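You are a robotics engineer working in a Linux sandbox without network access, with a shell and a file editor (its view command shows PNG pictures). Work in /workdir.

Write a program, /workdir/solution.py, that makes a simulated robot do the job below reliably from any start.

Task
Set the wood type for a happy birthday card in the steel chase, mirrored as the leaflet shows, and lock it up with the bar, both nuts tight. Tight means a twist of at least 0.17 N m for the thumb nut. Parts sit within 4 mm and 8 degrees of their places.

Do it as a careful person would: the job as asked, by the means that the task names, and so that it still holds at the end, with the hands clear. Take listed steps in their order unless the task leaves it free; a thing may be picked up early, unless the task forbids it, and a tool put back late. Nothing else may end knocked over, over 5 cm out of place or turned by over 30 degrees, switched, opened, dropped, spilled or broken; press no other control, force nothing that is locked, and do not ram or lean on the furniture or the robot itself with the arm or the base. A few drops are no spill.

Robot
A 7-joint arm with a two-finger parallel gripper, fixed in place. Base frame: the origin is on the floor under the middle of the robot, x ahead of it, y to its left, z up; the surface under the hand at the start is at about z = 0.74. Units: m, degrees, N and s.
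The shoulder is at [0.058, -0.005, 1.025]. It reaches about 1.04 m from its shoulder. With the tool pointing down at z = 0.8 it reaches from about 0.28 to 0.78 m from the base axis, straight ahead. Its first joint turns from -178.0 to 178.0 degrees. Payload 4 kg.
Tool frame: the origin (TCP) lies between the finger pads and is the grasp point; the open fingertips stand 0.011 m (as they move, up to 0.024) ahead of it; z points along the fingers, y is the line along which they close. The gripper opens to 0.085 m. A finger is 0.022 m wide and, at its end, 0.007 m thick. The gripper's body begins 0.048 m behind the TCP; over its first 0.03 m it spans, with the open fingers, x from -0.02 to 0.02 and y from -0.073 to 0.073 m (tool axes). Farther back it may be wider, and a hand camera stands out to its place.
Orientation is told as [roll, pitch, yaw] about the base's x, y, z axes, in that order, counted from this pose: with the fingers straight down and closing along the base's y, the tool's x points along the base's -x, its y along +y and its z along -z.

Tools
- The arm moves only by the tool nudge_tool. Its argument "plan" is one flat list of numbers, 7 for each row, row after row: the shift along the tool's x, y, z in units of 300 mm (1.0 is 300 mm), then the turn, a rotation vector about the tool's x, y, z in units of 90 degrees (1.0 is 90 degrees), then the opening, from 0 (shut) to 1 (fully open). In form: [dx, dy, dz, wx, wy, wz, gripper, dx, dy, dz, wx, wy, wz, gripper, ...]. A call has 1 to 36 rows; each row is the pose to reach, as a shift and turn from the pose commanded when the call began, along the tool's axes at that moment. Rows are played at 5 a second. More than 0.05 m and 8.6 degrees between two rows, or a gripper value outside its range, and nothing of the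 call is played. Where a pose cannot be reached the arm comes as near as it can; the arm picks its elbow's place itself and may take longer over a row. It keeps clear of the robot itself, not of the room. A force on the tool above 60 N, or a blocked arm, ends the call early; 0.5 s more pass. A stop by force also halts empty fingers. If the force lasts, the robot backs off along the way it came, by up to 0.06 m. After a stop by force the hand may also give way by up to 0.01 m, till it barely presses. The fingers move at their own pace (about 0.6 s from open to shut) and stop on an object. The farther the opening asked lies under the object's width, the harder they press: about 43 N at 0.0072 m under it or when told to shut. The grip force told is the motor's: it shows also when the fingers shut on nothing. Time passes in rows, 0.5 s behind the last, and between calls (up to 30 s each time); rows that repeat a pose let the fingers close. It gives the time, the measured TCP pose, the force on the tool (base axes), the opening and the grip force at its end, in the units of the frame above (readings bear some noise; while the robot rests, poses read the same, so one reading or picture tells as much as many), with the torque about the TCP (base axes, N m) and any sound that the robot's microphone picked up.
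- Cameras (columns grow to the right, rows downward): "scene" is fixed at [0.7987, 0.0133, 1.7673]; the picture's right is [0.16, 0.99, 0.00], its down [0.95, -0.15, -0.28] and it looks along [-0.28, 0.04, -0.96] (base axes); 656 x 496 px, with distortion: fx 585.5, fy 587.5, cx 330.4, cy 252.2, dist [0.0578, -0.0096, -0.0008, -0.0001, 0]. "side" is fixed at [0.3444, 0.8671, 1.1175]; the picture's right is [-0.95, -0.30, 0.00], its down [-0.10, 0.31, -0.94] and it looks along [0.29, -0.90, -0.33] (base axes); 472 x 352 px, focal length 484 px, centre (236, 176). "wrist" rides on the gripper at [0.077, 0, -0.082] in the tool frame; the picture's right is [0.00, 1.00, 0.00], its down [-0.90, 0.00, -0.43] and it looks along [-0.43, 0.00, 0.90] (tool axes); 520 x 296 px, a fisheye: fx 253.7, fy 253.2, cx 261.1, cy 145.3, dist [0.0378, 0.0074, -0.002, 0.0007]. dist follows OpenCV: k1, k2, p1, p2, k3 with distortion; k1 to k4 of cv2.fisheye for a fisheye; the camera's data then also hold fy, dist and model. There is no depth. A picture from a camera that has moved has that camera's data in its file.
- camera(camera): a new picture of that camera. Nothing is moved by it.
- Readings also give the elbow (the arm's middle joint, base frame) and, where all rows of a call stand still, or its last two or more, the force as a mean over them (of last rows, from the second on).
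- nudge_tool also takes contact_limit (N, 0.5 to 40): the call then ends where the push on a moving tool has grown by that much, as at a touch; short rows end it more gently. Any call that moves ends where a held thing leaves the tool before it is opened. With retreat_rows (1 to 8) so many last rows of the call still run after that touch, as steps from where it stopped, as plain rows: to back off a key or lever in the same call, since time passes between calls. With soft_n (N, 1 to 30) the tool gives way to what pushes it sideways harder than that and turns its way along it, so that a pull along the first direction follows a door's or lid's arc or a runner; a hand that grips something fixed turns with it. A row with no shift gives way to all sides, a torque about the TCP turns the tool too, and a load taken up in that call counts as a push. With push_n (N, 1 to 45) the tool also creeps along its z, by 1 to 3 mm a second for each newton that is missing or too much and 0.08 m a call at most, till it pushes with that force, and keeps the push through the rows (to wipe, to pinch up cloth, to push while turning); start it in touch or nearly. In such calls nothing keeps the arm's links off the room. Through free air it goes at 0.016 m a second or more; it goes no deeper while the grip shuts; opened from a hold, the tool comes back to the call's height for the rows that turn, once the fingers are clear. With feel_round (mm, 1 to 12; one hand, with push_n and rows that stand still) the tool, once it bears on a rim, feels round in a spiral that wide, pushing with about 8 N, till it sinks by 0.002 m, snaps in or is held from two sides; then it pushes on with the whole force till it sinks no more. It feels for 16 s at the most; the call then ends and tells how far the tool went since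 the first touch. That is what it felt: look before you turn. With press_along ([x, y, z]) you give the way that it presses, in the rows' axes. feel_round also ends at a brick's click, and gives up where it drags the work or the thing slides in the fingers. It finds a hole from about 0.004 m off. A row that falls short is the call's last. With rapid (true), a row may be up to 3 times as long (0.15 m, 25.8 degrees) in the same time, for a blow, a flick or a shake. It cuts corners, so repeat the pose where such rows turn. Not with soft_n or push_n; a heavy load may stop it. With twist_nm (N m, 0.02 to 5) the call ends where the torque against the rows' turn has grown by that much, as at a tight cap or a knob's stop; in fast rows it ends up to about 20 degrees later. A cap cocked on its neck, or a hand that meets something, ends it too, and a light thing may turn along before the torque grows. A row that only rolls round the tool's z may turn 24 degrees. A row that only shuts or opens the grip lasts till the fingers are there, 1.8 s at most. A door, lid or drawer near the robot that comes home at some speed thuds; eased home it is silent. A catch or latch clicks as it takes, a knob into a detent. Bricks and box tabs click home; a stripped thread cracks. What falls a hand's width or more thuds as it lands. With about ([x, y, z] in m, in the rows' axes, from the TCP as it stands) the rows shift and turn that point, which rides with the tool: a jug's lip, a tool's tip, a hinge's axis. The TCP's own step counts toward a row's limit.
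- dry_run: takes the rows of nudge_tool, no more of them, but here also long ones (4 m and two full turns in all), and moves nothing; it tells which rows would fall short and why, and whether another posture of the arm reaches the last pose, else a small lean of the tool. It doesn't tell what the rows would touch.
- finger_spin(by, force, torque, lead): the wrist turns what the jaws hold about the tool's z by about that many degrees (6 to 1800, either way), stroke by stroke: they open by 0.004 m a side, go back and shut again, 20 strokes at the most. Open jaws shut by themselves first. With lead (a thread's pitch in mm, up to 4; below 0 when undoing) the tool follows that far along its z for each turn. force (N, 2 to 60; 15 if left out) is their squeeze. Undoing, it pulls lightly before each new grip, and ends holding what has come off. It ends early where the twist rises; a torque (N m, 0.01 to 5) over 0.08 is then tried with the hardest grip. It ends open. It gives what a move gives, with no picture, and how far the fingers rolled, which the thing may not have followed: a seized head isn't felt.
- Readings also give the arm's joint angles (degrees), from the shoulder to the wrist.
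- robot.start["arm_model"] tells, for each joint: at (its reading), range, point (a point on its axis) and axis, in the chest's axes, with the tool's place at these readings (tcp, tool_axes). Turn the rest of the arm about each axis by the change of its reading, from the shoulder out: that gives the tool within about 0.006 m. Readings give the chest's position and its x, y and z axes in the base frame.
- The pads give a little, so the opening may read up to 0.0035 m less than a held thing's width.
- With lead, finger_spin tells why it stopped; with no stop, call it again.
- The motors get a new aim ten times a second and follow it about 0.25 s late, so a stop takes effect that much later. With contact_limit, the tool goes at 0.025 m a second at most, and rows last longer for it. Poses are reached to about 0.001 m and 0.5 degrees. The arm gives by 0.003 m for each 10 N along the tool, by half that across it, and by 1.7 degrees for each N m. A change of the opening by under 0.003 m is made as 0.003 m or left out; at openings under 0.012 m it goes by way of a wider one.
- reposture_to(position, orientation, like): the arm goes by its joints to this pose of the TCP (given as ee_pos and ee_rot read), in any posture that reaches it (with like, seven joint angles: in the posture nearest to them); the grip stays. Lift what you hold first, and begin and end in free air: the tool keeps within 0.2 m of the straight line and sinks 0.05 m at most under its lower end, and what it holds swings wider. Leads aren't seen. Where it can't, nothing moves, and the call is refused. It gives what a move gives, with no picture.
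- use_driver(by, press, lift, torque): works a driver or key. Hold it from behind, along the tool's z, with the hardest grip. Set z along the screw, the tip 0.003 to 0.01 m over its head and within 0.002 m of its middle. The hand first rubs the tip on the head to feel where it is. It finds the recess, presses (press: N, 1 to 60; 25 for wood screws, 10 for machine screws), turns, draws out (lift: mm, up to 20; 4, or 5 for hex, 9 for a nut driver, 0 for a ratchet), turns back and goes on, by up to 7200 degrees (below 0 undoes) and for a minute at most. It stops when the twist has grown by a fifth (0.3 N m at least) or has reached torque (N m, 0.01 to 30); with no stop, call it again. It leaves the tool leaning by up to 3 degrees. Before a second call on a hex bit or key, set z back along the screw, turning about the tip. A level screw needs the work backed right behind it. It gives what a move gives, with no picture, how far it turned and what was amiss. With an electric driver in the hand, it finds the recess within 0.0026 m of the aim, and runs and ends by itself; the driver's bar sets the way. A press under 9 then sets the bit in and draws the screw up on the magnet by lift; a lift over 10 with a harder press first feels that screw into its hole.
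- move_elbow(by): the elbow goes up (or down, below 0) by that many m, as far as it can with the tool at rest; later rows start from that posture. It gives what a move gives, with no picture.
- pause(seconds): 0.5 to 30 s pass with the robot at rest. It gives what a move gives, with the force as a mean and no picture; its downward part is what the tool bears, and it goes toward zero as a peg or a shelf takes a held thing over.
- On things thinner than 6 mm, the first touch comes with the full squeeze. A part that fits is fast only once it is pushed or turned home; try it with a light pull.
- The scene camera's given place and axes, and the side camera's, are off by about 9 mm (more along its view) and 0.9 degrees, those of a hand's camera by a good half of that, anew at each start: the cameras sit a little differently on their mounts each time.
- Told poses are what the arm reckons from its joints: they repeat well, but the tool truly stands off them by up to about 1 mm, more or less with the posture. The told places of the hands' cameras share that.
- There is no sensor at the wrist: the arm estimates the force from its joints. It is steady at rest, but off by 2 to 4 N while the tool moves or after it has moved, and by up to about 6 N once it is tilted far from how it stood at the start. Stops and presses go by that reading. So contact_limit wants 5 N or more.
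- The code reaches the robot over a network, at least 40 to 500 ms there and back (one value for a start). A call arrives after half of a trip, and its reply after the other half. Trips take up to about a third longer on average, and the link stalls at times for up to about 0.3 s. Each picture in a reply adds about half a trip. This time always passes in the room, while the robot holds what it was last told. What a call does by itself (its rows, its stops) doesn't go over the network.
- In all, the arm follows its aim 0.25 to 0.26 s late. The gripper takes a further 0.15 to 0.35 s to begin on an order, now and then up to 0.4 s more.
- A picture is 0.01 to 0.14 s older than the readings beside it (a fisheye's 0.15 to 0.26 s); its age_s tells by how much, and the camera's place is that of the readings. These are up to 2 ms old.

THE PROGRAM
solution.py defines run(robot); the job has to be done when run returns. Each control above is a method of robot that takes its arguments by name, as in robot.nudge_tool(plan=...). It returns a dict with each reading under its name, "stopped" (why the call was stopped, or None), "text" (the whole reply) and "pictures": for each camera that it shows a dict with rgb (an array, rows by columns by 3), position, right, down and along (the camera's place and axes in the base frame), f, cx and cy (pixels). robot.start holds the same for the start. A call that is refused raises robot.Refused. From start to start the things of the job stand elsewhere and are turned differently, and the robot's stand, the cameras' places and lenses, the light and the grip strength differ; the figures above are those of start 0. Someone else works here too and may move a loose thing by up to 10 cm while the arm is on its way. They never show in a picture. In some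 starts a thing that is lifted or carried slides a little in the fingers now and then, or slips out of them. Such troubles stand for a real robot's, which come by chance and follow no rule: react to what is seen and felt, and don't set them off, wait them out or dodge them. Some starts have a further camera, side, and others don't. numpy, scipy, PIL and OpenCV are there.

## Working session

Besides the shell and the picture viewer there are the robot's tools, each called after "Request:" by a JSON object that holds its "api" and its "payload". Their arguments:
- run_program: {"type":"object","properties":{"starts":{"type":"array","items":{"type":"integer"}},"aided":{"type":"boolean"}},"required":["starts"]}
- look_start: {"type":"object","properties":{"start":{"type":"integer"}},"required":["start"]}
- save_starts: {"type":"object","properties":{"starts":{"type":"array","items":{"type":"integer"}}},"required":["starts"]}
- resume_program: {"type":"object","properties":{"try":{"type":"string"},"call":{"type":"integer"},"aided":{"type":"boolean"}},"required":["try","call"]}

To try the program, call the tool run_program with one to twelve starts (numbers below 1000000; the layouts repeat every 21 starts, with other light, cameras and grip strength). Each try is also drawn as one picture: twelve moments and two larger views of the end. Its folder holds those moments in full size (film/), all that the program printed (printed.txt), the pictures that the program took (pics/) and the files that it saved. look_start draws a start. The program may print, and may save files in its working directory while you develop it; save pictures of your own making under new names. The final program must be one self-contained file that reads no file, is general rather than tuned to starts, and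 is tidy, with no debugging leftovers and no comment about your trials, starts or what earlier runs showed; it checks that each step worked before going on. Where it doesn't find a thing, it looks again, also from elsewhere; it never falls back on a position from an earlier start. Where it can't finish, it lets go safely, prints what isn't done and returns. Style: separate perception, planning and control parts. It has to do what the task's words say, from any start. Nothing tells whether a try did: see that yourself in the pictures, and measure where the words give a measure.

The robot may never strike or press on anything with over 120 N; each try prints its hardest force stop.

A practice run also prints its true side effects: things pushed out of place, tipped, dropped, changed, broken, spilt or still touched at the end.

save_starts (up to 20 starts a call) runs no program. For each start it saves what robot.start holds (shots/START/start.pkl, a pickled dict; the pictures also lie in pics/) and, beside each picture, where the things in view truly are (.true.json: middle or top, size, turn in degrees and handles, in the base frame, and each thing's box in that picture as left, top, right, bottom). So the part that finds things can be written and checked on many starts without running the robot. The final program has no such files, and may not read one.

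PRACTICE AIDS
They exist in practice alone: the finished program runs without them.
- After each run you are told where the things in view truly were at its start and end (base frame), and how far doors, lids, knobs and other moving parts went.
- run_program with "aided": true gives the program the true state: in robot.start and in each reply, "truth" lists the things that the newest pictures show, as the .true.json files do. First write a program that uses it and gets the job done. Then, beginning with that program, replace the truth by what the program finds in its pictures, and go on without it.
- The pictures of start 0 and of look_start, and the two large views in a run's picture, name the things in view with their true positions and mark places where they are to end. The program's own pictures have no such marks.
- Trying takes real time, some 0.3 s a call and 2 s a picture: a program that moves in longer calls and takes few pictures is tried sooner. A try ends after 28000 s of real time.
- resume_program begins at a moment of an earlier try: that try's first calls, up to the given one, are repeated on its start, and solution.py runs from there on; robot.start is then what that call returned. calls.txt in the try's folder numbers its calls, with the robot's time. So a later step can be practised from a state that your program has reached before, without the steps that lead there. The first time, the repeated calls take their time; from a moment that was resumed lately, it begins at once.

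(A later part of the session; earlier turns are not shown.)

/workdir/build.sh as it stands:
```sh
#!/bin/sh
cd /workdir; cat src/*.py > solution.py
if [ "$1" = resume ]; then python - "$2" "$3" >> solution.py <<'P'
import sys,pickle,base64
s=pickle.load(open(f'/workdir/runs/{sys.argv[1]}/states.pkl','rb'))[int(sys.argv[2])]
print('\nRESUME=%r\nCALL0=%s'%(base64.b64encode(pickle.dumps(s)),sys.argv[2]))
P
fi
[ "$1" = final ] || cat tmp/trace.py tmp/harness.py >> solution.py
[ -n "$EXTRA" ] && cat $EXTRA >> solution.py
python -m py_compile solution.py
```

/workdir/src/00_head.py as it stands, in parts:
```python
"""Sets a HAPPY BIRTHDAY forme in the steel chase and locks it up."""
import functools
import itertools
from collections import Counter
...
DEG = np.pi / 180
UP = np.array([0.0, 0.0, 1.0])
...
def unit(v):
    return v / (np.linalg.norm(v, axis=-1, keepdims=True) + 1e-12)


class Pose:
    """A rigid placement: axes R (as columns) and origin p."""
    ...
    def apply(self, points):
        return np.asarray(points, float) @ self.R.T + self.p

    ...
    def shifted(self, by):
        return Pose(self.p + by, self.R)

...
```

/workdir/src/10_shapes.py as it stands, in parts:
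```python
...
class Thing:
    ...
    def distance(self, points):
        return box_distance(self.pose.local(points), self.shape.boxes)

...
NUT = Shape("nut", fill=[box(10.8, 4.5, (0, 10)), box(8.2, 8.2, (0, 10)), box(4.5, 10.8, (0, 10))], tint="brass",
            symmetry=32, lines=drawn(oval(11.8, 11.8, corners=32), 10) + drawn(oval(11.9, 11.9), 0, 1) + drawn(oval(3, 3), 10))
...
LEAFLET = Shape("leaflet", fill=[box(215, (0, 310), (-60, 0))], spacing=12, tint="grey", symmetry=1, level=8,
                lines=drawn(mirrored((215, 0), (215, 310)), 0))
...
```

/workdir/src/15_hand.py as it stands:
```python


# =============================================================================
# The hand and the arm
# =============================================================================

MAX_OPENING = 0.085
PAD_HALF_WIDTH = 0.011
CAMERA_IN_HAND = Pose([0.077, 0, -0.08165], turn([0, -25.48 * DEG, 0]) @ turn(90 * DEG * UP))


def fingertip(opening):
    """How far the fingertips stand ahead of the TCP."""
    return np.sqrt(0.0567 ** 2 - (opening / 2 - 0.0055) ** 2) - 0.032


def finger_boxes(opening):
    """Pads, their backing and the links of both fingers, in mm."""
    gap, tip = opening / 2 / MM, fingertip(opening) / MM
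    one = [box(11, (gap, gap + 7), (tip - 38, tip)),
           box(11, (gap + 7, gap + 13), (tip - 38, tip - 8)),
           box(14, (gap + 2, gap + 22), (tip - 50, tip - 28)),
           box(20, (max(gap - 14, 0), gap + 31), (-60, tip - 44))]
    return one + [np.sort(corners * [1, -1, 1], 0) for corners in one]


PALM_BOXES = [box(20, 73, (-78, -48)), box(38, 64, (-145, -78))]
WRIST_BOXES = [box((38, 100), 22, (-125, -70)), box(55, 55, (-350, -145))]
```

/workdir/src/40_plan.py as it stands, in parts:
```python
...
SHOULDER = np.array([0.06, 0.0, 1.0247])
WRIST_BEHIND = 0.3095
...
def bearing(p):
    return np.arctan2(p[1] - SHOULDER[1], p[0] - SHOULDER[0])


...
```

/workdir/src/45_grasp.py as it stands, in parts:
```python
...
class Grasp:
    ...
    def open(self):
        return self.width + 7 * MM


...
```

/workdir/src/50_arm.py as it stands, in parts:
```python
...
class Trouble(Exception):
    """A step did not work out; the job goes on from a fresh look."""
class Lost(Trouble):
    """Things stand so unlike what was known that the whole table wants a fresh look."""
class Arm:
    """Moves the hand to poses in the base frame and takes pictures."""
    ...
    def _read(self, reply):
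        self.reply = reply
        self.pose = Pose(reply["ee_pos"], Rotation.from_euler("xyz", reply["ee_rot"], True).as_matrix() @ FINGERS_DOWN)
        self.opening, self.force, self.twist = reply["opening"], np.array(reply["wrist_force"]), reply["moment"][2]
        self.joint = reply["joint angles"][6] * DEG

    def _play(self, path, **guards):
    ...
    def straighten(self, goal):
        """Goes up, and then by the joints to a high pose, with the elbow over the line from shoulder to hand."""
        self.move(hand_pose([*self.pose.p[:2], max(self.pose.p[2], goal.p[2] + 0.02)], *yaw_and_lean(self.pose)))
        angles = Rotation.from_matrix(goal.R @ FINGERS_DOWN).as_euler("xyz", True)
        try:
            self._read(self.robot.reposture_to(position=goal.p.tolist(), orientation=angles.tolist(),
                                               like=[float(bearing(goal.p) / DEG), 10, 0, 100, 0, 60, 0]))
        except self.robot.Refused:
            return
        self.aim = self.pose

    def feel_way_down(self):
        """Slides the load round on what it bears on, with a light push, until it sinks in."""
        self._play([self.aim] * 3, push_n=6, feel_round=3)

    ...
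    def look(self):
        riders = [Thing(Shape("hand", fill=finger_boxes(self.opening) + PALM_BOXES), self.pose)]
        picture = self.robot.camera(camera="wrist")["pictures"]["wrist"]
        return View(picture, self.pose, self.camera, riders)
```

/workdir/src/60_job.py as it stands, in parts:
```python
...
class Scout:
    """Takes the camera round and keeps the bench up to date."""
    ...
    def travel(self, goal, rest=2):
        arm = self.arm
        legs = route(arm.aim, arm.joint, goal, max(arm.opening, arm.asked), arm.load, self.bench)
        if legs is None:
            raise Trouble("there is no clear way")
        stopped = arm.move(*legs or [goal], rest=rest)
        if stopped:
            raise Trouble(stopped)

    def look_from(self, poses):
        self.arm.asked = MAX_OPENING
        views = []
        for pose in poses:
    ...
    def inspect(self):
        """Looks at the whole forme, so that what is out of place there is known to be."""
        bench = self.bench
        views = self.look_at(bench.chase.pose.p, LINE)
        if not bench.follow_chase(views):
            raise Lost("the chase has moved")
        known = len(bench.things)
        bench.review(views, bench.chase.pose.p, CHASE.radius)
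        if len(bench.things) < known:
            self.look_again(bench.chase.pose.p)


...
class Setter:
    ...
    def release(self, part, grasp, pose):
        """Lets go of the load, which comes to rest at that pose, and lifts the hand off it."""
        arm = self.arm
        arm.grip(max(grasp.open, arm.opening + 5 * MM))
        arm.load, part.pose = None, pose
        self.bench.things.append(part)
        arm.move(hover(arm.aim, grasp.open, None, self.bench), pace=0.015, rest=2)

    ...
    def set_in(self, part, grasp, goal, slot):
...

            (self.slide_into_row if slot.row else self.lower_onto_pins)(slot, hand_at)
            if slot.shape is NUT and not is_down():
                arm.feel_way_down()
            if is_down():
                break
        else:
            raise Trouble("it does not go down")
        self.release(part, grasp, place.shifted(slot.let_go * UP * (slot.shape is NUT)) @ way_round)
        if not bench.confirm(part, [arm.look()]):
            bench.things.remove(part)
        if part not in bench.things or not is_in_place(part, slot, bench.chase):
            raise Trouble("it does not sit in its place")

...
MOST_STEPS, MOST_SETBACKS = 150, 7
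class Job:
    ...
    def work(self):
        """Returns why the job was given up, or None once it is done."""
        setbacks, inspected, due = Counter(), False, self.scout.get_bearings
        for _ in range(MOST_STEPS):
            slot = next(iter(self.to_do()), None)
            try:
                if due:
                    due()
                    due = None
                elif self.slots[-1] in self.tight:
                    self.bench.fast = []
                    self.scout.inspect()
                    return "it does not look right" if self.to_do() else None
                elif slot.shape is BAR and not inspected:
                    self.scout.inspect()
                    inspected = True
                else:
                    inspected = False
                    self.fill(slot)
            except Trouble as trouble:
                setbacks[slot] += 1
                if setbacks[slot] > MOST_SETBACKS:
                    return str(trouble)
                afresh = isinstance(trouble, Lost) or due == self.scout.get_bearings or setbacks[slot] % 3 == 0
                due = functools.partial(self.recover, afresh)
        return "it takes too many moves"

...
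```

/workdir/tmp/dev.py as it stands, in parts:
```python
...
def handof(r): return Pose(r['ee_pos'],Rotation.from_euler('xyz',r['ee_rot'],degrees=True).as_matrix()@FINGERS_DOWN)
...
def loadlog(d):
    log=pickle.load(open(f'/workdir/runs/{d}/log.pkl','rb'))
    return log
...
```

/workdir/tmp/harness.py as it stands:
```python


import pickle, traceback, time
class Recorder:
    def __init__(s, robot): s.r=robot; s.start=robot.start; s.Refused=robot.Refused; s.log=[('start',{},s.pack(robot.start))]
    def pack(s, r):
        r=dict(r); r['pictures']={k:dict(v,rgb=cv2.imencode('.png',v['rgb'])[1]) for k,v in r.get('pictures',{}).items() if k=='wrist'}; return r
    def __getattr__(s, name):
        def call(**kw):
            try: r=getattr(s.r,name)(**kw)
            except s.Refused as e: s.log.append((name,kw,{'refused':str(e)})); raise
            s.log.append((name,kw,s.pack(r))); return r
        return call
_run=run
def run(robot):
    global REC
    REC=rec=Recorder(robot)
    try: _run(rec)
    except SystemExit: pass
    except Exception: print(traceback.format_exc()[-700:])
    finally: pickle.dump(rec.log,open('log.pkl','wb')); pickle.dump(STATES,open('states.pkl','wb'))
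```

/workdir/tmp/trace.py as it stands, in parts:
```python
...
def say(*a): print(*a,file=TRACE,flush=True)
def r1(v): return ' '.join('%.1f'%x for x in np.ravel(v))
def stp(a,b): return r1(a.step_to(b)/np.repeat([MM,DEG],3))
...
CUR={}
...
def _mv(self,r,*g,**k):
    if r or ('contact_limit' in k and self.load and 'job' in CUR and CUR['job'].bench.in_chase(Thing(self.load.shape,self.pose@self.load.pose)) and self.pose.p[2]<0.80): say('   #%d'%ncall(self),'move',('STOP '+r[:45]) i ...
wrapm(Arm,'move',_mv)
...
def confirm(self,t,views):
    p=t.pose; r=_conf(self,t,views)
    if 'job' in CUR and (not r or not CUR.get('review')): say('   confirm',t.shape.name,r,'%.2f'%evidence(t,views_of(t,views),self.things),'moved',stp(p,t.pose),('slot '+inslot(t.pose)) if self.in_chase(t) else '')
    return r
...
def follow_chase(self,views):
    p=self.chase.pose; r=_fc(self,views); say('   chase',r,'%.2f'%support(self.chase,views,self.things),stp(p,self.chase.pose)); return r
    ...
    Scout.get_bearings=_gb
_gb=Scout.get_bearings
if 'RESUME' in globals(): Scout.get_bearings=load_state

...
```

```bash
cd /workdir; cat > tmp/t_elbow.py <<'E'
exec(open('/workdir/tmp/dev.py').read())
for d in ['024_start81','024_start74','024_start26','024_start54','024_start71']:
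    log=loadlog(d); S=pickle.load(open(f'runs/{d}/states.pkl','rb')); s=S[min(S)]
    L=[Thing(LEAFLET,Pose(p,R)) for n,p,R in s['things'] if n=='leaflet'][0]
    out=[]
    for i,(n,k,r) in enumerate(log):
        if 'elbow' in r:
            h=handof(r); w=h.apply([0,0,-WRIST_BEHIND]); e=np.array(r['elbow']); t=np.linspace(0,1,20)[:,None]
            P=np.vstack([SHOULDER+t*(e-SHOULDER),e+t*(w-e)])
            ax=unit(w-SHOULDER); off=(e-SHOULDER)-ax*((e-SHOULDER)@ax); up=unit(UP-ax*ax[2])
            out.append((L.distance(P).min(),i,np.degrees(np.arctan2(np.cross(up,unit(off))@ax,up@unit(off))),np.linalg.norm(off),*e))
    out=np.array(out); print(d,L.pose.p,round(L.heading/DEG),'\n',out[np.argsort(out[:,0])[:3]], '\n swivel',out[::40,2].round())
E
python tmp/t_elbow.py
```

```text
024_start81 [0.47 0.02 0.74] 93 
 [[  0.06 889.    69.28   0.08   0.47  -0.04   1.09]
 [  0.06 887.    69.32   0.08   0.47  -0.05   1.09]
 [  0.06 890.    68.5    0.08   0.47  -0.04   1.09]] 
 swivel [ 14. -31. -19. -19.   4.  17.  -7.  43. -36.  55.  63.  55. -50.  42.  34.  40.  43.  50.  54.]
024_start74 [0.82 0.17 0.73] -86 
 [[  0.26 745.    -4.22   0.13   0.44   0.07   1.2 ]
 [  0.26 746.    -3.97   0.14   0.44   0.07   1.2 ]
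 [  0.26 235.   -15.95   0.09   0.42   0.19   1.14]] 
 swivel [-14.   1. -24.  -2.  -1.  -4. -13.  -4.   2.  -7.  -2.  -2.  47.  47.  53.  56.  20.  62.  23.  47.]
024_start26 [0.83 0.14 0.73] -89 
 [[  0.24 261.    31.53   0.09   0.47   0.07   1.11]
 [  0.24 262.    31.01   0.09   0.46   0.07   1.12]
 [  0.25 263.    31.17   0.09   0.46   0.07   1.13]] 
 swivel [-22. -11.  10. -14. -21.  12.  70.  62.  36.   0.  40.]
024_start54 [0.79 0.03 0.75] -91 
 [[  0.23 292.    -9.46   0.15   0.43   0.08   1.21]
 [  0.23 293.    -9.43   0.15   0.43   0.08   1.21]
 [  0.24 294.    -9.31   0.14   0.43   0.08   1.22]] 
 swivel [ -4.  32.  12.  -8. -21.  13.  53.  58.  18.  42.  48.  53.  56.  66.  60.  66.  63.  58.  65.  76.  35.]
024_start71 [0.83 0.03 0.75] -91 
 [[  0.26 337.    -6.34   0.14   0.44   0.02   1.21]
 [  0.26 338.    -6.29   0.14   0.44   0.02   1.21]
 [  0.26 556.    80.74   0.15   0.42  -0.21   1.08]] 
 swivel [ -3.  33.  12.  -8. -18. -18.  10.  62.  30.  47.  53.  60.  25.  60.  69.]
```

```bash
cd /workdir; cat >> tmp/t_elbow.py <<'E'
    if d=='024_start81':
        J={i:r['joint angles'] for i,(n,k,r) in enumerate(log) if 'elbow' in r}
        for o in out[(out[:,1]>700)&(out[:,1]<790)][::2]: print(int(o[1]),'%.3f %.0f'%(o[0],o[2]),np.round(J[int(o[1])]))
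        break
E
python tmp/t_elbow.py | tail -42
```

```text
705 0.084 33 [ -1.  76. -30.  26.  30.  82. -96.]
707 0.082 34 [  -1.   76.  -31.   25.   30.   82. -113.]
709 0.082 34 [  -1.   76.  -31.   25.   30.   82. -113.]
711 0.083 32 [  -1.   76.  -29.   25.   28.   82. -128.]
713 0.083 31 [  -1.   76.  -28.   25.   27.   82. -137.]
715 0.067 57 [ -4.  80. -56.  25.  54.  86. 118.]
718 0.066 57 [ -4.  80. -55.  24.  54.  87. 119.]
720 0.069 56 [ -4.  79. -54.  25.  52.  86. 103.]
722 0.069 53 [ -4.  79. -52.  24.  51.  86.  87.]
724 0.070 52 [ -3.  79. -50.  23.  49.  86.  71.]
726 0.073 50 [ -4.  78. -48.  25.  47.  85.  55.]
728 0.073 50 [ -3.  78. -48.  24.  47.  85.  55.]
730 0.073 51 [ -4.  78. -49.  25.  48.  85.  38.]
732 0.072 50 [ -3.  78. -48.  24.  47.  85.  31.]
734 0.074 49 [ -4.  78. -47.  25.  46.  84.  22.]
736 0.074 48 [ -3.  78. -45.  24.  44.  85.   7.]
738 0.076 46 [ -3.  77. -43.  25.  42.  84.  -9.]
740 0.075 46 [ -3.  78. -44.  25.  43.  84. -26.]
742 0.075 45 [ -2.  78. -42.  24.  41.  84. -41.]
744 0.076 42 [ -2.  77. -40.  24.  39.  84. -57.]
746 0.077 43 [ -2.  77. -40.  24.  39.  84. -57.]
748 0.079 40 [ -2.  77. -38.  25.  36.  83. -73.]
750 0.080 38 [ -2.  77. -35.  25.  34.  83. -89.]
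752 0.078 39 [  -2.   77.  -36.   24.   35.   84. -105.]
754 0.079 37 [  -1.   77.  -34.   24.   33.   84. -121.]
756 0.080 34 [  -1.   76.  -31.   24.   31.   83. -137.]
758 0.074 48 [ -3.  78. -46.  25.  45.  84. -10.]
761 0.067 58 [ -4.  80. -57.  25.  56.  86. 118.]
763 0.069 58 [ -5.  79. -56.  26.  55.  86. 110.]
765 0.066 59 [ -4.  80. -57.  24.  55.  87.  94.]
767 0.068 57 [ -4.  79. -55.  24.  54.  86.  78.]
769 0.069 55 [ -4.  79. -53.  24.  52.  86.  62.]
771 0.070 53 [ -4.  79. -51.  24.  50.  86.  46.]
773 0.071 54 [ -4.  79. -52.  25.  51.  85.  29.]
775 0.071 52 [ -4.  79. -50.  25.  49.  85.  14.]
777 0.072 50 [ -3.  78. -48.  24.  47.  85.  -2.]
779 0.073 50 [ -4.  78. -48.  25.  47.  85.  -2.]
781 0.074 48 [ -3.  78. -46.  25.  45.  84. -18.]
783 0.074 49 [ -4.  78. -47.  25.  46.  84. -35.]
785 0.075 48 [ -3.  78. -45.  25.  44.  84. -51.]
787 0.075 46 [ -3.  78. -43.  25.  42.  84. -66.]
789 0.078 43 [ -3.  77. -41.  25.  40.  83. -82.]
```

```bash
cd /workdir; python - <<'E'
import re
def sub(f,a,b,n=1):
    s=open(f).read(); assert s.count(a)>=1,(f,a); open(f,'w').write(s.replace(a,b,n))
sub('src/50_arm.py','''        self.opening, self.force, self.twist = reply["opening"], np.array(reply["wrist_force"]), reply["moment"][2]
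        self.joint = reply["joint angles"][6] * DEG
''','''        self.opening, self.twist, self.joint = reply["opening"], reply["moment"][2], reply["joint angles"][6] * DEG
''')
sub('src/50_arm.py','''    def feel_way_down(self):''','''    def lift_elbow(self):
        """The elbow sinks to one side as the hand turns; this brings it back up, away from the leaflet."""
        line = unit(self.pose.apply([0, 0, -WRIST_BEHIND]) - SHOULDER)
        bend = np.cross(line, np.cross(self.reply["elbow"] - SHOULDER, line))
        highest = np.linalg.norm(bend) * np.hypot(*line[:2])
        if bend[2] < 0.88 * highest:
            with contextlib.suppress(self.robot.Refused):
                self._read(self.robot.move_elbow(by=float(highest - bend[2])))

    def feel_way_down(self):''')
sub('src/50_arm.py','''        try:
            self._read(self.robot.reposture_to(position=goal.p.tolist(), orientation=angles.tolist(),
                                               like=[float(bearing(goal.p) / DEG), 10, 0, 100, 0, 60, 0]))
        except self.robot.Refused:
            return
        self.aim = self.pose
''','''        with contextlib.suppress(self.robot.Refused):
            self._read(self.robot.reposture_to(position=goal.p.tolist(), orientation=angles.tolist(),
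                                               like=[float(bearing(goal.p) / DEG), 10, 0, 100, 0, 60, 0]))
            self.aim = self.pose
''')
sub('src/00_head.py','import functools\n','import contextlib\nimport functools\n')
sub('src/60_job.py','''        if stopped:
            raise Trouble(stopped)

    def look_from''','''        if stopped:
            raise Trouble(stopped)
        if not arm.load:
            arm.lift_elbow()

    def look_from''')
sub('src/60_job.py','''        self.release(part, grasp, place.shifted(slot.let_go * UP * (slot.shape is NUT)) @ way_round)
        if not bench.confirm(part, [arm.look()]):
''','''        self.release(part, grasp, place.shifted(slot.let_go * UP * (slot.shape is NUT)) @ way_round)
        view = arm.look()
        bench.follow_chase([view])
        if not bench.confirm(part, [view]):
''')
sub('src/15_hand.py','PAD_HALF_WIDTH = 0.011\n','')
sub('tmp/trace.py',"r1(self.force@CUR","r1(np.array(self.reply['wrist_force'])@CUR")
open('tmp/trace.py','a').write('''
_le=Arm.lift_elbow
def le(self):
    r,p=self.reply,self.pose; _le(self)
    if r is not self.reply: say('   elbow',r1(np.array(r['elbow'])*1e3),'->',r1(np.array(self.reply['elbow'])*1e3),stp(p,self.pose),self.reply['text'].split('\\n')[-1][:90])
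Arm.lift_elbow=le
''')
E
grep -n "^== " runs/024_start81/trace.txt | tr '\n' ';' | cut -c1-1500; echo; grep -n "^== " runs/024_start21/trace.txt | tr '\n' ';' | cut -c1-1500
```

```text
3:== #54 t84 the spacer;11:== #66 t123 * in the top row;20:== #80 t148 Y in the top row;29:== #94 t170 P in the top row;38:== #108 t192 P in the top row;47:== #122 t214 A in the top row;56:== #136 t236 H in the top row;65:== #151 t261 * in the top row;74:== #165 t284 Y in the bottom row;83:== #179 t301 Y in the bottom row;92:== #193 t327 A in the bottom row;101:== #207 t349 D in the bottom row;110:== #221 t371 H in the bottom row;119:== #235 t396 T in the bottom row;128:== #250 t421 R in the bottom row;137:== #266 t451 I in the bottom row;146:== #281 t476 B in the bottom row;157:== #301 t508 the bar;165:== #313 t530 the left nut;175:== #327 t552 the spacer;181:== #334 t574 the spacer;187:== #341 t595 the spacer;203:== #396 t691 the left nut;211:== #409 t724 the left nut;236:== #549 t948 the right nut;244:== #561 t970 the right nut;

3:== #54 t81 the spacer;11:== #67 t121 * in the top row;20:== #82 t147 Y in the top row;29:== #96 t168 P in the top row;38:== #110 t191 P in the top row;47:== #124 t215 A in the top row;56:== #138 t236 H in the top row;65:== #153 t262 * in the top row;74:== #168 t286 Y in the bottom row;83:== #182 t309 A in the bottom row;92:== #196 t328 A in the bottom row;107:== #217 t357 A in the bottom row;116:== #232 t386 D in the bottom row;125:== #246 t407 H in the bottom row;134:== #261 t434 T in the bottom row;143:== #276 t459 R in the bottom row;152:== #290 t481 I in the bottom row;161:== #304 t504 B in the bottom row;172:== #325 t534 the bar;180:== #337 t557 the left nut;188:== #349 t578 the left nut;208:== #440 t728 the right nut;217:== #454 t746 the right nut;225:==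 #466 t770 the right nut;
```

```bash
cd /workdir; python - <<'E'
def sub(f,a,b,n=1):
    s=open(f).read(); assert s.count(a)>=1,(f,a); open(f,'w').write(s.replace(a,b,n))
sub('src/60_job.py','''            except Trouble as trouble:
                setbacks[slot] += 1
                if setbacks[slot] > MOST_SETBACKS:
                    return str(trouble)
                afresh = isinstance(trouble, Lost) or due == self.scout.get_bearings or setbacks[slot] % 3 == 0
''','''            except Exception as trouble:  # whatever went wrong, the hand is emptied and the work looked at again
                setbacks[slot] += 1
                if setbacks[slot] > MOST_SETBACKS:
                    return str(trouble)
                afresh = type(trouble) is not Trouble or due == self.scout.get_bearings or setbacks[slot] % 3 == 0
''')
sub('src/60_job.py','''        if not bench.follow_chase(views):
            raise Lost("the chase has moved")
        known''','''        if not views or not bench.follow_chase(views):
            raise Lost("the chase has moved")
        known''')
s=open('tmp/trace.py').read()
s+='''
def tb(cls,name):
    f=getattr(cls,name)
    def g(*a,**k):
        try: return f(*a,**k)
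        except Trouble: raise
        except Exception:
            import traceback; say(traceback.format_exc()); print('BUG',traceback.format_exc()[-300:]); raise
    setattr(cls,name,g)
tb(Job,'fill'); tb(Job,'recover'); tb(Scout,'inspect')
'''
s=s.replace("_gb=Scout.get_bearings\n","_gb=Scout.get_bearings\n")
open('tmp/trace.py','w').write(s)
E
./build.sh
```

```text
(no output)
```

Request:
{"api": "run_program", "payload": {"starts": [24,25,27,28,31,34,35,36], "aided": true}}

```text
start 24: the program ran to its end; ended at 1264 s after 782 calls; force stops 0; side effects: none; picture: runs/027_start24/film.png
truly, at the start (base frame, m): type chase middle [0.592, -0.04, 0.751], turned -92.0 degrees; daisy block middle [0.65, 0.277, 0.757], turned -87.0 degrees; letter h block middle [0.59, 0.173, 0.757], turned -89.0 degrees; letter a block middle [0.65, 0.225, 0.757], turned -92.0 degrees; letter p block middle [0.59, 0.277, 0.757], turned -93.0 degrees; letter p block middle [0.647, -0.391, 0.757], turned 17.0 degrees; letter y block middle [0.641, 0.181, 0.757], turned -138.0 degrees; daisy block middle [0.65, -0.273, 0.757], turned -90.0 degrees; letter b block middle [0.59, -0.377, 0.757], turned -92.0 degrees; letter i block middle [0.71, 0.173, 0.757], turned -91.0 degrees; letter r block middle [0.57, -0.258, 0.757], turned 168.0 degrees; letter t block middle [0.71, 0.225, 0.757], turned -93.0 degrees; letter h block middle [0.65, -0.325, 0.757], turned -88.0 degrees; letter d block middle [0.59, 0.225, 0.757], turned -91.0 degrees; letter a block middle [0.578, -0.333, 0.757], turned 170.0 degrees; letter y block middle [0.71, -0.273, 0.757], turned -91.0 degrees
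truly, at the end (base frame, m): type chase middle [0.594, -0.04, 0.751], turned -91.0 degrees; daisy block middle [0.628, 0.028, 0.758], turned -91.0 degrees; letter h block middle [0.626, -0.082, 0.758], turned -91.0 degrees; letter a block middle [0.576, 0.011, 0.758], turned -91.0 degrees; letter p block middle [0.627, -0.039, 0.758], turned -91.0 degrees; letter p block middle [0.628, -0.018, 0.758], turned -91.0 degrees; letter y block middle [0.628, 0.004, 0.758], turned -91.0 degrees; daisy block middle [0.626, -0.107, 0.758], turned 89.0 degrees; letter b block middle [0.573, -0.111, 0.758], turned -91.0 degrees; letter i block middle [0.574, -0.092, 0.758], turned -91.0 degrees; letter r block middle [0.574, -0.075, 0.758], turned -91.0 degrees; letter t block middle [0.574, -0.053, 0.758], turned -91.0 degrees; letter h block middle [0.575, -0.032, 0.758], turned -91.0 degrees; letter d block middle [0.575, -0.01, 0.758], turned -91.0 degrees; letter a block middle [0.626, -0.061, 0.758], turned -91.0 degrees; letter y block middle [0.576, 0.033, 0.758], turned -91.0 degrees
#61 the spacer trouble: stopped in row 16: the held thing left the tool; the command
#146 A in the top row trouble: stopped in row 5: the held thing left the tool; the commande
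#326 the bar trouble: stopped in row 4: the held thing left the tool; the commande
#358 the left nut trouble: stopped in row 4: the held thing left the tool; the commande
#551 the right nut trouble: it does not sit in its place
#586 the right nut trouble: it does not sit in its place
#599 the right nut trouble: the grip missed
The type is set and locked up, and both nuts are tight.

start 25: the program ran to its end; ended at 1219 s after 824 calls; force stops 0; side effects: none; picture: runs/027_start25/film.png
truly, at the start (base frame, m): type chase middle [0.475, -0.11, 0.751], turned -49.0 degrees; daisy block middle [0.6, 0.227, 0.757], turned -87.0 degrees; letter h block middle [0.54, 0.123, 0.757], turned -89.0 degrees; letter a block middle [0.6, 0.175, 0.757], turned -92.0 degrees; letter p block middle [0.54, 0.227, 0.757], turned -93.0 degrees; letter p block middle [0.6, -0.427, 0.757], turned -93.0 degrees; letter y block middle [0.6, 0.123, 0.757], turned -90.0 degrees; daisy block middle [0.531, -0.386, 0.757], turned -87.0 degrees; letter b block middle [0.54, -0.427, 0.757], turned -92.0 degrees; letter i block middle [0.685, 0.107, 0.757], turned 173.0 degrees; letter r block middle [0.55, -0.31, 0.757], turned -104.0 degrees; letter t block middle [0.66, 0.175, 0.757], turned -93.0 degrees; letter h block middle [0.59, -0.37, 0.757], turned 11.0 degrees; letter d block middle [0.54, 0.175, 0.757], turned -91.0 degrees; letter a block middle [0.653, -0.438, 0.757], turned -169.0 degrees; letter y block middle [0.621, -0.312, 0.757], turned -2.0 degrees
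truly, at the end (base frame, m): type chase middle [0.475, -0.11, 0.751], turned -49.0 degrees; daisy block middle [0.456, -0.036, 0.758], turned -49.0 degrees; letter h block middle [0.528, -0.12, 0.758], turned -49.0 degrees; letter a block middle [0.514, -0.104, 0.758], turned -49.0 degrees; letter p block middle [0.5, -0.088, 0.758], turned -49.0 degrees; letter p block middle [0.486, -0.071, 0.758], turned -49.0 degrees; letter y block middle [0.472, -0.055, 0.758], turned -49.0 degrees; daisy block middle [0.544, -0.14, 0.758], turned -49.0 degrees; letter b block middle [0.506, -0.176, 0.758], turned -49.0 degrees; letter i block middle [0.495, -0.163, 0.758], turned 131.0 degrees; letter r block middle [0.484, -0.15, 0.758], turned -49.0 degrees; letter t block middle [0.47, -0.133, 0.758], turned -49.0 degrees; letter h block middle [0.456, -0.117, 0.758], turned 131.0 degrees; letter d block middle [0.442, -0.101, 0.758], turned -49.0 degrees; letter a block middle [0.428, -0.084, 0.758], turned -49.0 degrees; letter y block middle [0.414, -0.068, 0.758], turned -49.0 degrees
The type is set and locked up, and both nuts are tight.

start 27: the program ran to its end; ended at 1153 s after 772 calls; force stops 0; side effects: none; picture: runs/027_start27/film.png
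truly, at the start (base frame, m): type chase middle [0.528, 0.002, 0.751], turned -90.0 degrees; daisy block middle [0.6, 0.327, 0.757], turned -87.0 degrees; letter h block middle [0.554, 0.209, 0.757], turned -24.0 degrees; letter a block middle [0.6, 0.275, 0.757], turned -92.0 degrees; letter p block middle [0.54, 0.327, 0.757], turned -93.0 degrees; letter p block middle [0.665, -0.339, 0.757], turned -30.0 degrees; letter y block middle [0.6, 0.223, 0.757], turned -90.0 degrees; daisy block middle [0.602, -0.225, 0.757], turned -93.0 degrees; letter b block middle [0.554, -0.335, 0.757], turned -146.0 degrees; letter i block middle [0.668, 0.209, 0.757], turned 23.0 degrees; letter r block middle [0.543, -0.222, 0.757], turned -92.0 degrees; letter t block middle [0.66, 0.275, 0.757], turned -93.0 degrees; letter h block middle [0.6, -0.277, 0.757], turned -91.0 degrees; letter d block middle [0.54, 0.275, 0.757], turned -91.0 degrees; letter a block middle [0.54, -0.274, 0.757], turned -90.0 degrees; letter y block middle [0.662, -0.228, 0.757], turned -94.0 degrees
truly, at the end (base frame, m): type chase middle [0.528, 0.002, 0.751], turned -90.0 degrees; daisy block middle [0.561, 0.07, 0.758], turned 90.0 degrees; letter h block middle [0.508, 0.009, 0.758], turned -90.0 degrees; letter a block middle [0.561, -0.019, 0.758], turned -90.0 degrees; letter p block middle [0.562, 0.024, 0.758], turned -90.0 degrees; letter p block middle [0.562, 0.003, 0.758], turned -90.0 degrees; letter y block middle [0.561, 0.046, 0.758], turned -90.0 degrees; daisy block middle [0.562, -0.066, 0.758], turned 90.0 degrees; letter b block middle [0.509, -0.07, 0.758], turned -90.0 degrees; letter i block middle [0.509, -0.051, 0.758], turned -90.0 degrees; letter r block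 middle [0.508, -0.034, 0.758], turned -90.0 degrees; letter t block middle [0.508, -0.012, 0.758], turned -90.0 degrees; letter h block middle [0.562, -0.04, 0.758], turned -90.0 degrees; letter d block middle [0.509, 0.031, 0.758], turned -90.0 degrees; letter a block middle [0.508, 0.052, 0.758], turned -90.0 degrees; letter y block middle [0.508, 0.074, 0.758], turned -90.0 degrees
#60 the spacer trouble: it did not come up
#73 the spacer trouble: it did not come up
#168 H in the top row trouble: it is not where it was
#253 H in the bottom row trouble: stopped in row 1: the held thing left the tool; the commande
The type is set and locked up, and both nuts are tight.

start 28: the program ran to its end; ended at 1306 s after 667 calls; force stops 0; side effects: none; picture: runs/027_start28/film.png
truly, at the start (base frame, m): type chase middle [0.587, 0.092, 0.751], turned -87.0 degrees; daisy block middle [0.65, 0.427, 0.757], turned -87.0 degrees; letter h block middle [0.59, 0.323, 0.757], turned -89.0 degrees; letter a block middle [0.65, 0.375, 0.757], turned -92.0 degrees; letter p block middle [0.59, 0.427, 0.757], turned -93.0 degrees; letter p block middle [0.642, -0.238, 0.757], turned -103.0 degrees; letter y block middle [0.65, 0.323, 0.757], turned -90.0 degrees; daisy block middle [0.661, -0.135, 0.757], turned -100.0 degrees; letter b block middle [0.583, -0.227, 0.757], turned -102.0 degrees; letter i block middle [0.7, 0.316, 0.757], turned -31.0 degrees; letter r block middle [0.601, -0.125, 0.757], turned -99.0 degrees; letter t block middle [0.71, 0.375, 0.757], turned -93.0 degrees; letter h block middle [0.651, -0.186, 0.757], turned -98.0 degrees; letter d block middle [0.59, 0.375, 0.757], turned -91.0 degrees; letter a block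 middle [0.592, -0.176, 0.757], turned -97.0 degrees; letter y block middle [0.72, -0.146, 0.757], turned -101.0 degrees
truly, at the end (base frame, m): type chase middle [0.587, 0.092, 0.751], turned -87.0 degrees; daisy block middle [0.617, 0.162, 0.758], turned -88.0 degrees; letter h block middle [0.622, 0.051, 0.758], turned -87.0 degrees; letter a block middle [0.621, 0.073, 0.758], turned -87.0 degrees; letter p block middle [0.62, 0.116, 0.758], turned -87.0 degrees; letter p block middle [0.62, 0.094, 0.758], turned -87.0 degrees; letter y block middle [0.618, 0.137, 0.758], turned -87.0 degrees; daisy block middle [0.623, 0.027, 0.758], turned 92.0 degrees; letter b block middle [0.571, 0.021, 0.758], turned -88.0 degrees; letter i block middle [0.57, 0.038, 0.758], turned -88.0 degrees; letter r block middle [0.57, 0.056, 0.758], turned -88.0 degrees; letter t block middle [0.568, 0.077, 0.758], turned -88.0 degrees; letter h block middle [0.567, 0.099, 0.758], turned 93.0 degrees; letter d block middle [0.566, 0.12, 0.758], turned -87.0 degrees; letter a block middle [0.565, 0.142, 0.758], turned -87.0 degrees; letter y block middle [0.564, 0.163, 0.758], turned -87.0 degrees
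#218 H in the bottom row trouble: stopped in row 7: the held thing left the tool; the commande
#301 B in the bottom row trouble: stopped in row 4: the held thing left the tool; the commande
#333 B in the bottom row trouble: it is not where it was
#369 staged B
#409 the left nut trouble: stopped in row 1: the held thing left the tool; the commande
The type is set and locked up, and both nuts are tight.

start 31: the program ran to its end; ended at 1533 s after 814 calls; force stops 0; side effects: none; picture: runs/027_start31/film.png
truly, at the start (base frame, m): type chase middle [0.519, 0.05, 0.751], turned -65.0 degrees; daisy block middle [0.65, 0.377, 0.757], turned -87.0 degrees; letter h block middle [0.59, 0.273, 0.757], turned -89.0 degrees; letter a block middle [0.65, 0.325, 0.757], turned -92.0 degrees; letter p block middle [0.59, 0.377, 0.757], turned -93.0 degrees; letter p block middle [0.664, -0.282, 0.757], turned 11.0 degrees; letter y block middle [0.65, 0.273, 0.757], turned -90.0 degrees; daisy block middle [0.65, -0.173, 0.757], turned -90.0 degrees; letter b block middle [0.649, -0.229, 0.757], turned -41.0 degrees; letter i block middle [0.71, 0.273, 0.757], turned -91.0 degrees; letter r block middle [0.59, -0.173, 0.757], turned -89.0 degrees; letter t block middle [0.71, 0.325, 0.757], turned -93.0 degrees; letter h block middle [0.713, -0.272, 0.757], turned -63.0 degrees; letter d block middle [0.59, 0.325, 0.757], turned -91.0 degrees; letter a block middle [0.59, -0.225, 0.757], turned -87.0 degrees; letter y block middle [0.773, -0.133, 0.752], turned 86.0 degrees
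truly, at the end (base frame, m): type chase middle [0.518, 0.049, 0.751], turned -65.0 degrees; daisy block middle [0.577, 0.002, 0.758], turned -65.0 degrees; letter h block middle [0.566, 0.025, 0.758], turned -65.0 degrees; letter a block middle [0.48, 0.087, 0.758], turned -65.0 degrees; letter p block middle [0.539, 0.084, 0.758], turned -65.0 degrees; letter p block middle [0.548, 0.064, 0.758], turned -65.0 degrees; letter y block middle [0.53, 0.103, 0.758], turned -65.0 degrees; daisy block middle [0.519, 0.126, 0.758], turned -65.0 degrees; letter b block middle [0.531, -0.023, 0.758], turned -65.0 degrees; letter i block middle [0.523, -0.006, 0.758], turned -65.0 degrees; letter r block middle [0.516, 0.009, 0.758], turned -65.0 degrees; letter t block middle [0.507, 0.029, 0.758], turned -65.0 degrees; letter h block middle [0.498, 0.048, 0.758], turned -65.0 degrees; letter d block middle [0.489, 0.068, 0.758], turned -65.0 degrees; letter a block middle [0.557, 0.045, 0.758], turned -65.0 degrees; letter y block middle [0.471, 0.107, 0.758], turned -65.0 degrees
#133 staged P
#197 H in the top row trouble: it does not go down
#237 Y in the bottom row trouble: the hand has no room
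#244 Y in the bottom row trouble: the hand has no room
#251 Y in the bottom row trouble: the hand has no room
#349 staged Y
#400 H in the bottom row trouble: the chase has moved
The type is set and locked up, and both nuts are tight.

start 34: the program ran to its end; ended at 1108 s after 603 calls; force stops 0; side effects: none; picture: runs/027_start34/film.png
truly, at the start (base frame, m): type chase middle [0.518, 0.055, 0.751], turned -172.0 degrees; daisy block middle [0.65, 0.427, 0.757], turned -87.0 degrees; letter h block middle [0.59, 0.323, 0.757], turned -89.0 degrees; letter a block middle [0.65, 0.375, 0.757], turned -92.0 degrees; letter p block middle [0.581, 0.444, 0.757], turned 9.0 degrees; letter p block middle [0.645, -0.237, 0.757], turned -102.0 degrees; letter y block middle [0.65, 0.323, 0.757], turned -90.0 degrees; daisy block middle [0.66, -0.135, 0.757], turned -99.0 degrees; letter b block middle [0.585, -0.228, 0.757], turned -101.0 degrees; letter i block middle [0.71, 0.323, 0.757], turned -91.0 degrees; letter r block middle [0.718, -0.24, 0.757], turned -21.0 degrees; letter t block middle [0.71, 0.375, 0.757], turned -93.0 degrees; letter h block middle [0.653, -0.186, 0.757], turned -97.0 degrees; letter d block middle [0.575, 0.381, 0.757], turned -152.0 degrees; letter a block middle [0.593, -0.177, 0.757], turned -96.0 degrees; letter y block middle [0.72, -0.144, 0.757], turned -100.0 degrees
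truly, at the end (base frame, m): type chase middle [0.518, 0.055, 0.751], turned -172.0 degrees; daisy block middle [0.591, 0.031, 0.758], turned -172.0 degrees; letter h block middle [0.481, 0.016, 0.758], turned 8.0 degrees; letter a block middle [0.566, 0.081, 0.758], turned -172.0 degrees; letter p block middle [0.524, 0.022, 0.758], turned -172.0 degrees; letter p block middle [0.545, 0.024, 0.758], turned -172.0 degrees; letter y block middle [0.587, 0.084, 0.758], turned -172.0 degrees; daisy block middle [0.456, 0.013, 0.758], turned 8.0 degrees; letter b block middle [0.446, 0.064, 0.758], turned -173.0 degrees; letter i block middle [0.463, 0.067, 0.758], turned -172.0 degrees; letter r block middle [0.48, 0.069, 0.758], turned -172.0 degrees; letter t block middle [0.502, 0.072, 0.758], turned -172.0 degrees; letter h block middle [0.523, 0.075, 0.758], turned 8.0 degrees; letter d block middle [0.544, 0.078, 0.758], turned -172.0 degrees; letter a block middle [0.502, 0.019, 0.758], turned -172.0 degrees; letter y block middle [0.566, 0.027, 0.758], turned -172.0 degrees
#257 staged R
The type is set and locked up, and both nuts are tight.

start 35: the program ran to its end; ended at 1274 s after 685 calls; force stops 0; side effects: none; picture: runs/027_start35/film.png
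truly, at the start (base frame, m): type chase middle [0.603, 0.072, 0.751], turned -91.0 degrees; daisy block middle [0.65, 0.377, 0.757], turned -87.0 degrees; letter h block middle [0.59, 0.273, 0.757], turned -89.0 degrees; letter a block middle [0.65, 0.325, 0.757], turned -92.0 degrees; letter p block middle [0.59, 0.377, 0.757], turned -93.0 degrees; letter p block middle [0.644, -0.271, 0.757], turned -97.0 degrees; letter y block middle [0.65, 0.273, 0.757], turned -90.0 degrees; daisy block middle [0.651, -0.167, 0.757], turned -94.0 degrees; letter b block middle [0.584, -0.267, 0.757], turned -96.0 degrees; letter i block middle [0.726, 0.255, 0.757], turned -62.0 degrees; letter r block middle [0.704, -0.286, 0.757], turned -103.0 degrees; letter t block middle [0.71, 0.325, 0.757], turned -93.0 degrees; letter h block middle [0.648, -0.219, 0.757], turned -92.0 degrees; letter d block middle [0.59, 0.325, 0.757], turned -91.0 degrees; letter a block middle [0.588, -0.215, 0.757], turned -91.0 degrees; letter y block middle [0.771, -0.184, 0.752], turned 149.0 degrees
truly, at the end (base frame, m): type chase middle [0.602, 0.072, 0.751], turned -91.0 degrees; daisy block middle [0.636, 0.14, 0.758], turned 89.0 degrees; letter h block middle [0.635, 0.029, 0.758], turned -91.0 degrees; letter a block middle [0.635, 0.051, 0.758], turned -91.0 degrees; letter p block middle [0.636, 0.094, 0.758], turned -91.0 degrees; letter p block middle [0.636, 0.073, 0.758], turned -91.0 degrees; letter y block middle [0.636, 0.116, 0.758], turned -91.0 degrees; daisy block middle [0.635, 0.003, 0.758], turned 89.0 degrees; letter b block middle [0.582, 0.001, 0.758], turned -91.0 degrees; letter i block middle [0.582, 0.019, 0.758], turned -90.0 degrees; letter r block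 middle [0.582, 0.036, 0.758], turned -90.0 degrees; letter t block middle [0.582, 0.058, 0.758], turned -90.0 degrees; letter h block middle [0.583, 0.08, 0.758], turned -90.0 degrees; letter d block middle [0.583, 0.101, 0.758], turned -90.0 degrees; letter a block middle [0.583, 0.123, 0.758], turned -90.0 degrees; letter y block middle [0.583, 0.144, 0.758], turned -90.0 degrees
#309 the left nut trouble: it did not come up
#323 the left nut trouble: it did not come up
The type is set and locked up, and both nuts are tight.

start 36: the program ran to its end; ended at 1256 s after 820 calls; force stops 0; side effects: none; picture: runs/027_start36/film.png
truly, at the start (base frame, m): type chase middle [0.601, -0.048, 0.751], turned -91.0 degrees; daisy block middle [0.65, 0.277, 0.757], turned -87.0 degrees; letter h block middle [0.587, 0.182, 0.757], turned -173.0 degrees; letter a block middle [0.65, 0.225, 0.757], turned -92.0 degrees; letter p block middle [0.59, 0.277, 0.757], turned -93.0 degrees; letter p block middle [0.65, -0.377, 0.757], turned -93.0 degrees; letter y block middle [0.65, 0.173, 0.757], turned -90.0 degrees; daisy block middle [0.655, -0.322, 0.757], turned -132.0 degrees; letter b block middle [0.59, -0.377, 0.757], turned -92.0 degrees; letter i block middle [0.71, 0.173, 0.757], turned -91.0 degrees; letter r block middle [0.59, -0.273, 0.757], turned -89.0 degrees; letter t block middle [0.696, 0.235, 0.757], turned -179.0 degrees; letter h block middle [0.717, -0.371, 0.757], turned 131.0 degrees; letter d block middle [0.59, 0.225, 0.757], turned -91.0 degrees; letter a block middle [0.59, -0.325, 0.757], turned -87.0 degrees; letter y block middle [0.722, -0.274, 0.757], turned 78.0 degrees
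truly, at the end (base frame, m): type chase middle [0.601, -0.048, 0.751], turned -91.0 degrees; daisy block middle [0.635, 0.02, 0.758], turned -91.0 degrees; letter h block middle [0.634, -0.091, 0.758], turned 89.0 degrees; letter a block middle [0.582, 0.002, 0.758], turned -91.0 degrees; letter p block middle [0.635, -0.026, 0.758], turned -91.0 degrees; letter p block middle [0.635, -0.048, 0.758], turned -91.0 degrees; letter y block middle [0.582, 0.024, 0.758], turned -91.0 degrees; daisy block middle [0.634, -0.116, 0.758], turned 89.0 degrees; letter b block middle [0.581, -0.119, 0.758], turned -91.0 degrees; letter i block middle [0.581, -0.101, 0.758], turned -91.0 degrees; letter r block middle [0.581, -0.084, 0.758], turned -91.0 degrees; letter t block middle [0.581, -0.062, 0.758], turned -91.0 degrees; letter h block middle [0.582, -0.041, 0.758], turned 89.0 degrees; letter d block middle [0.582, -0.019, 0.758], turned -91.0 degrees; letter a block middle [0.634, -0.069, 0.758], turned -91.0 degrees; letter y block middle [0.635, -0.005, 0.758], turned -91.0 degrees
#217 H in the bottom row trouble: stopped in row 14: the held thing left the tool; the command
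#494 the right nut trouble: it does not sit in its place
#507 the right nut trouble: the grip missed
#527 the right nut trouble: it does not sit in its place
#588 the right nut trouble: the grip missed
#597 the right nut trouble: it is not where it was
The type is set and locked up, and both nuts are tight.
```

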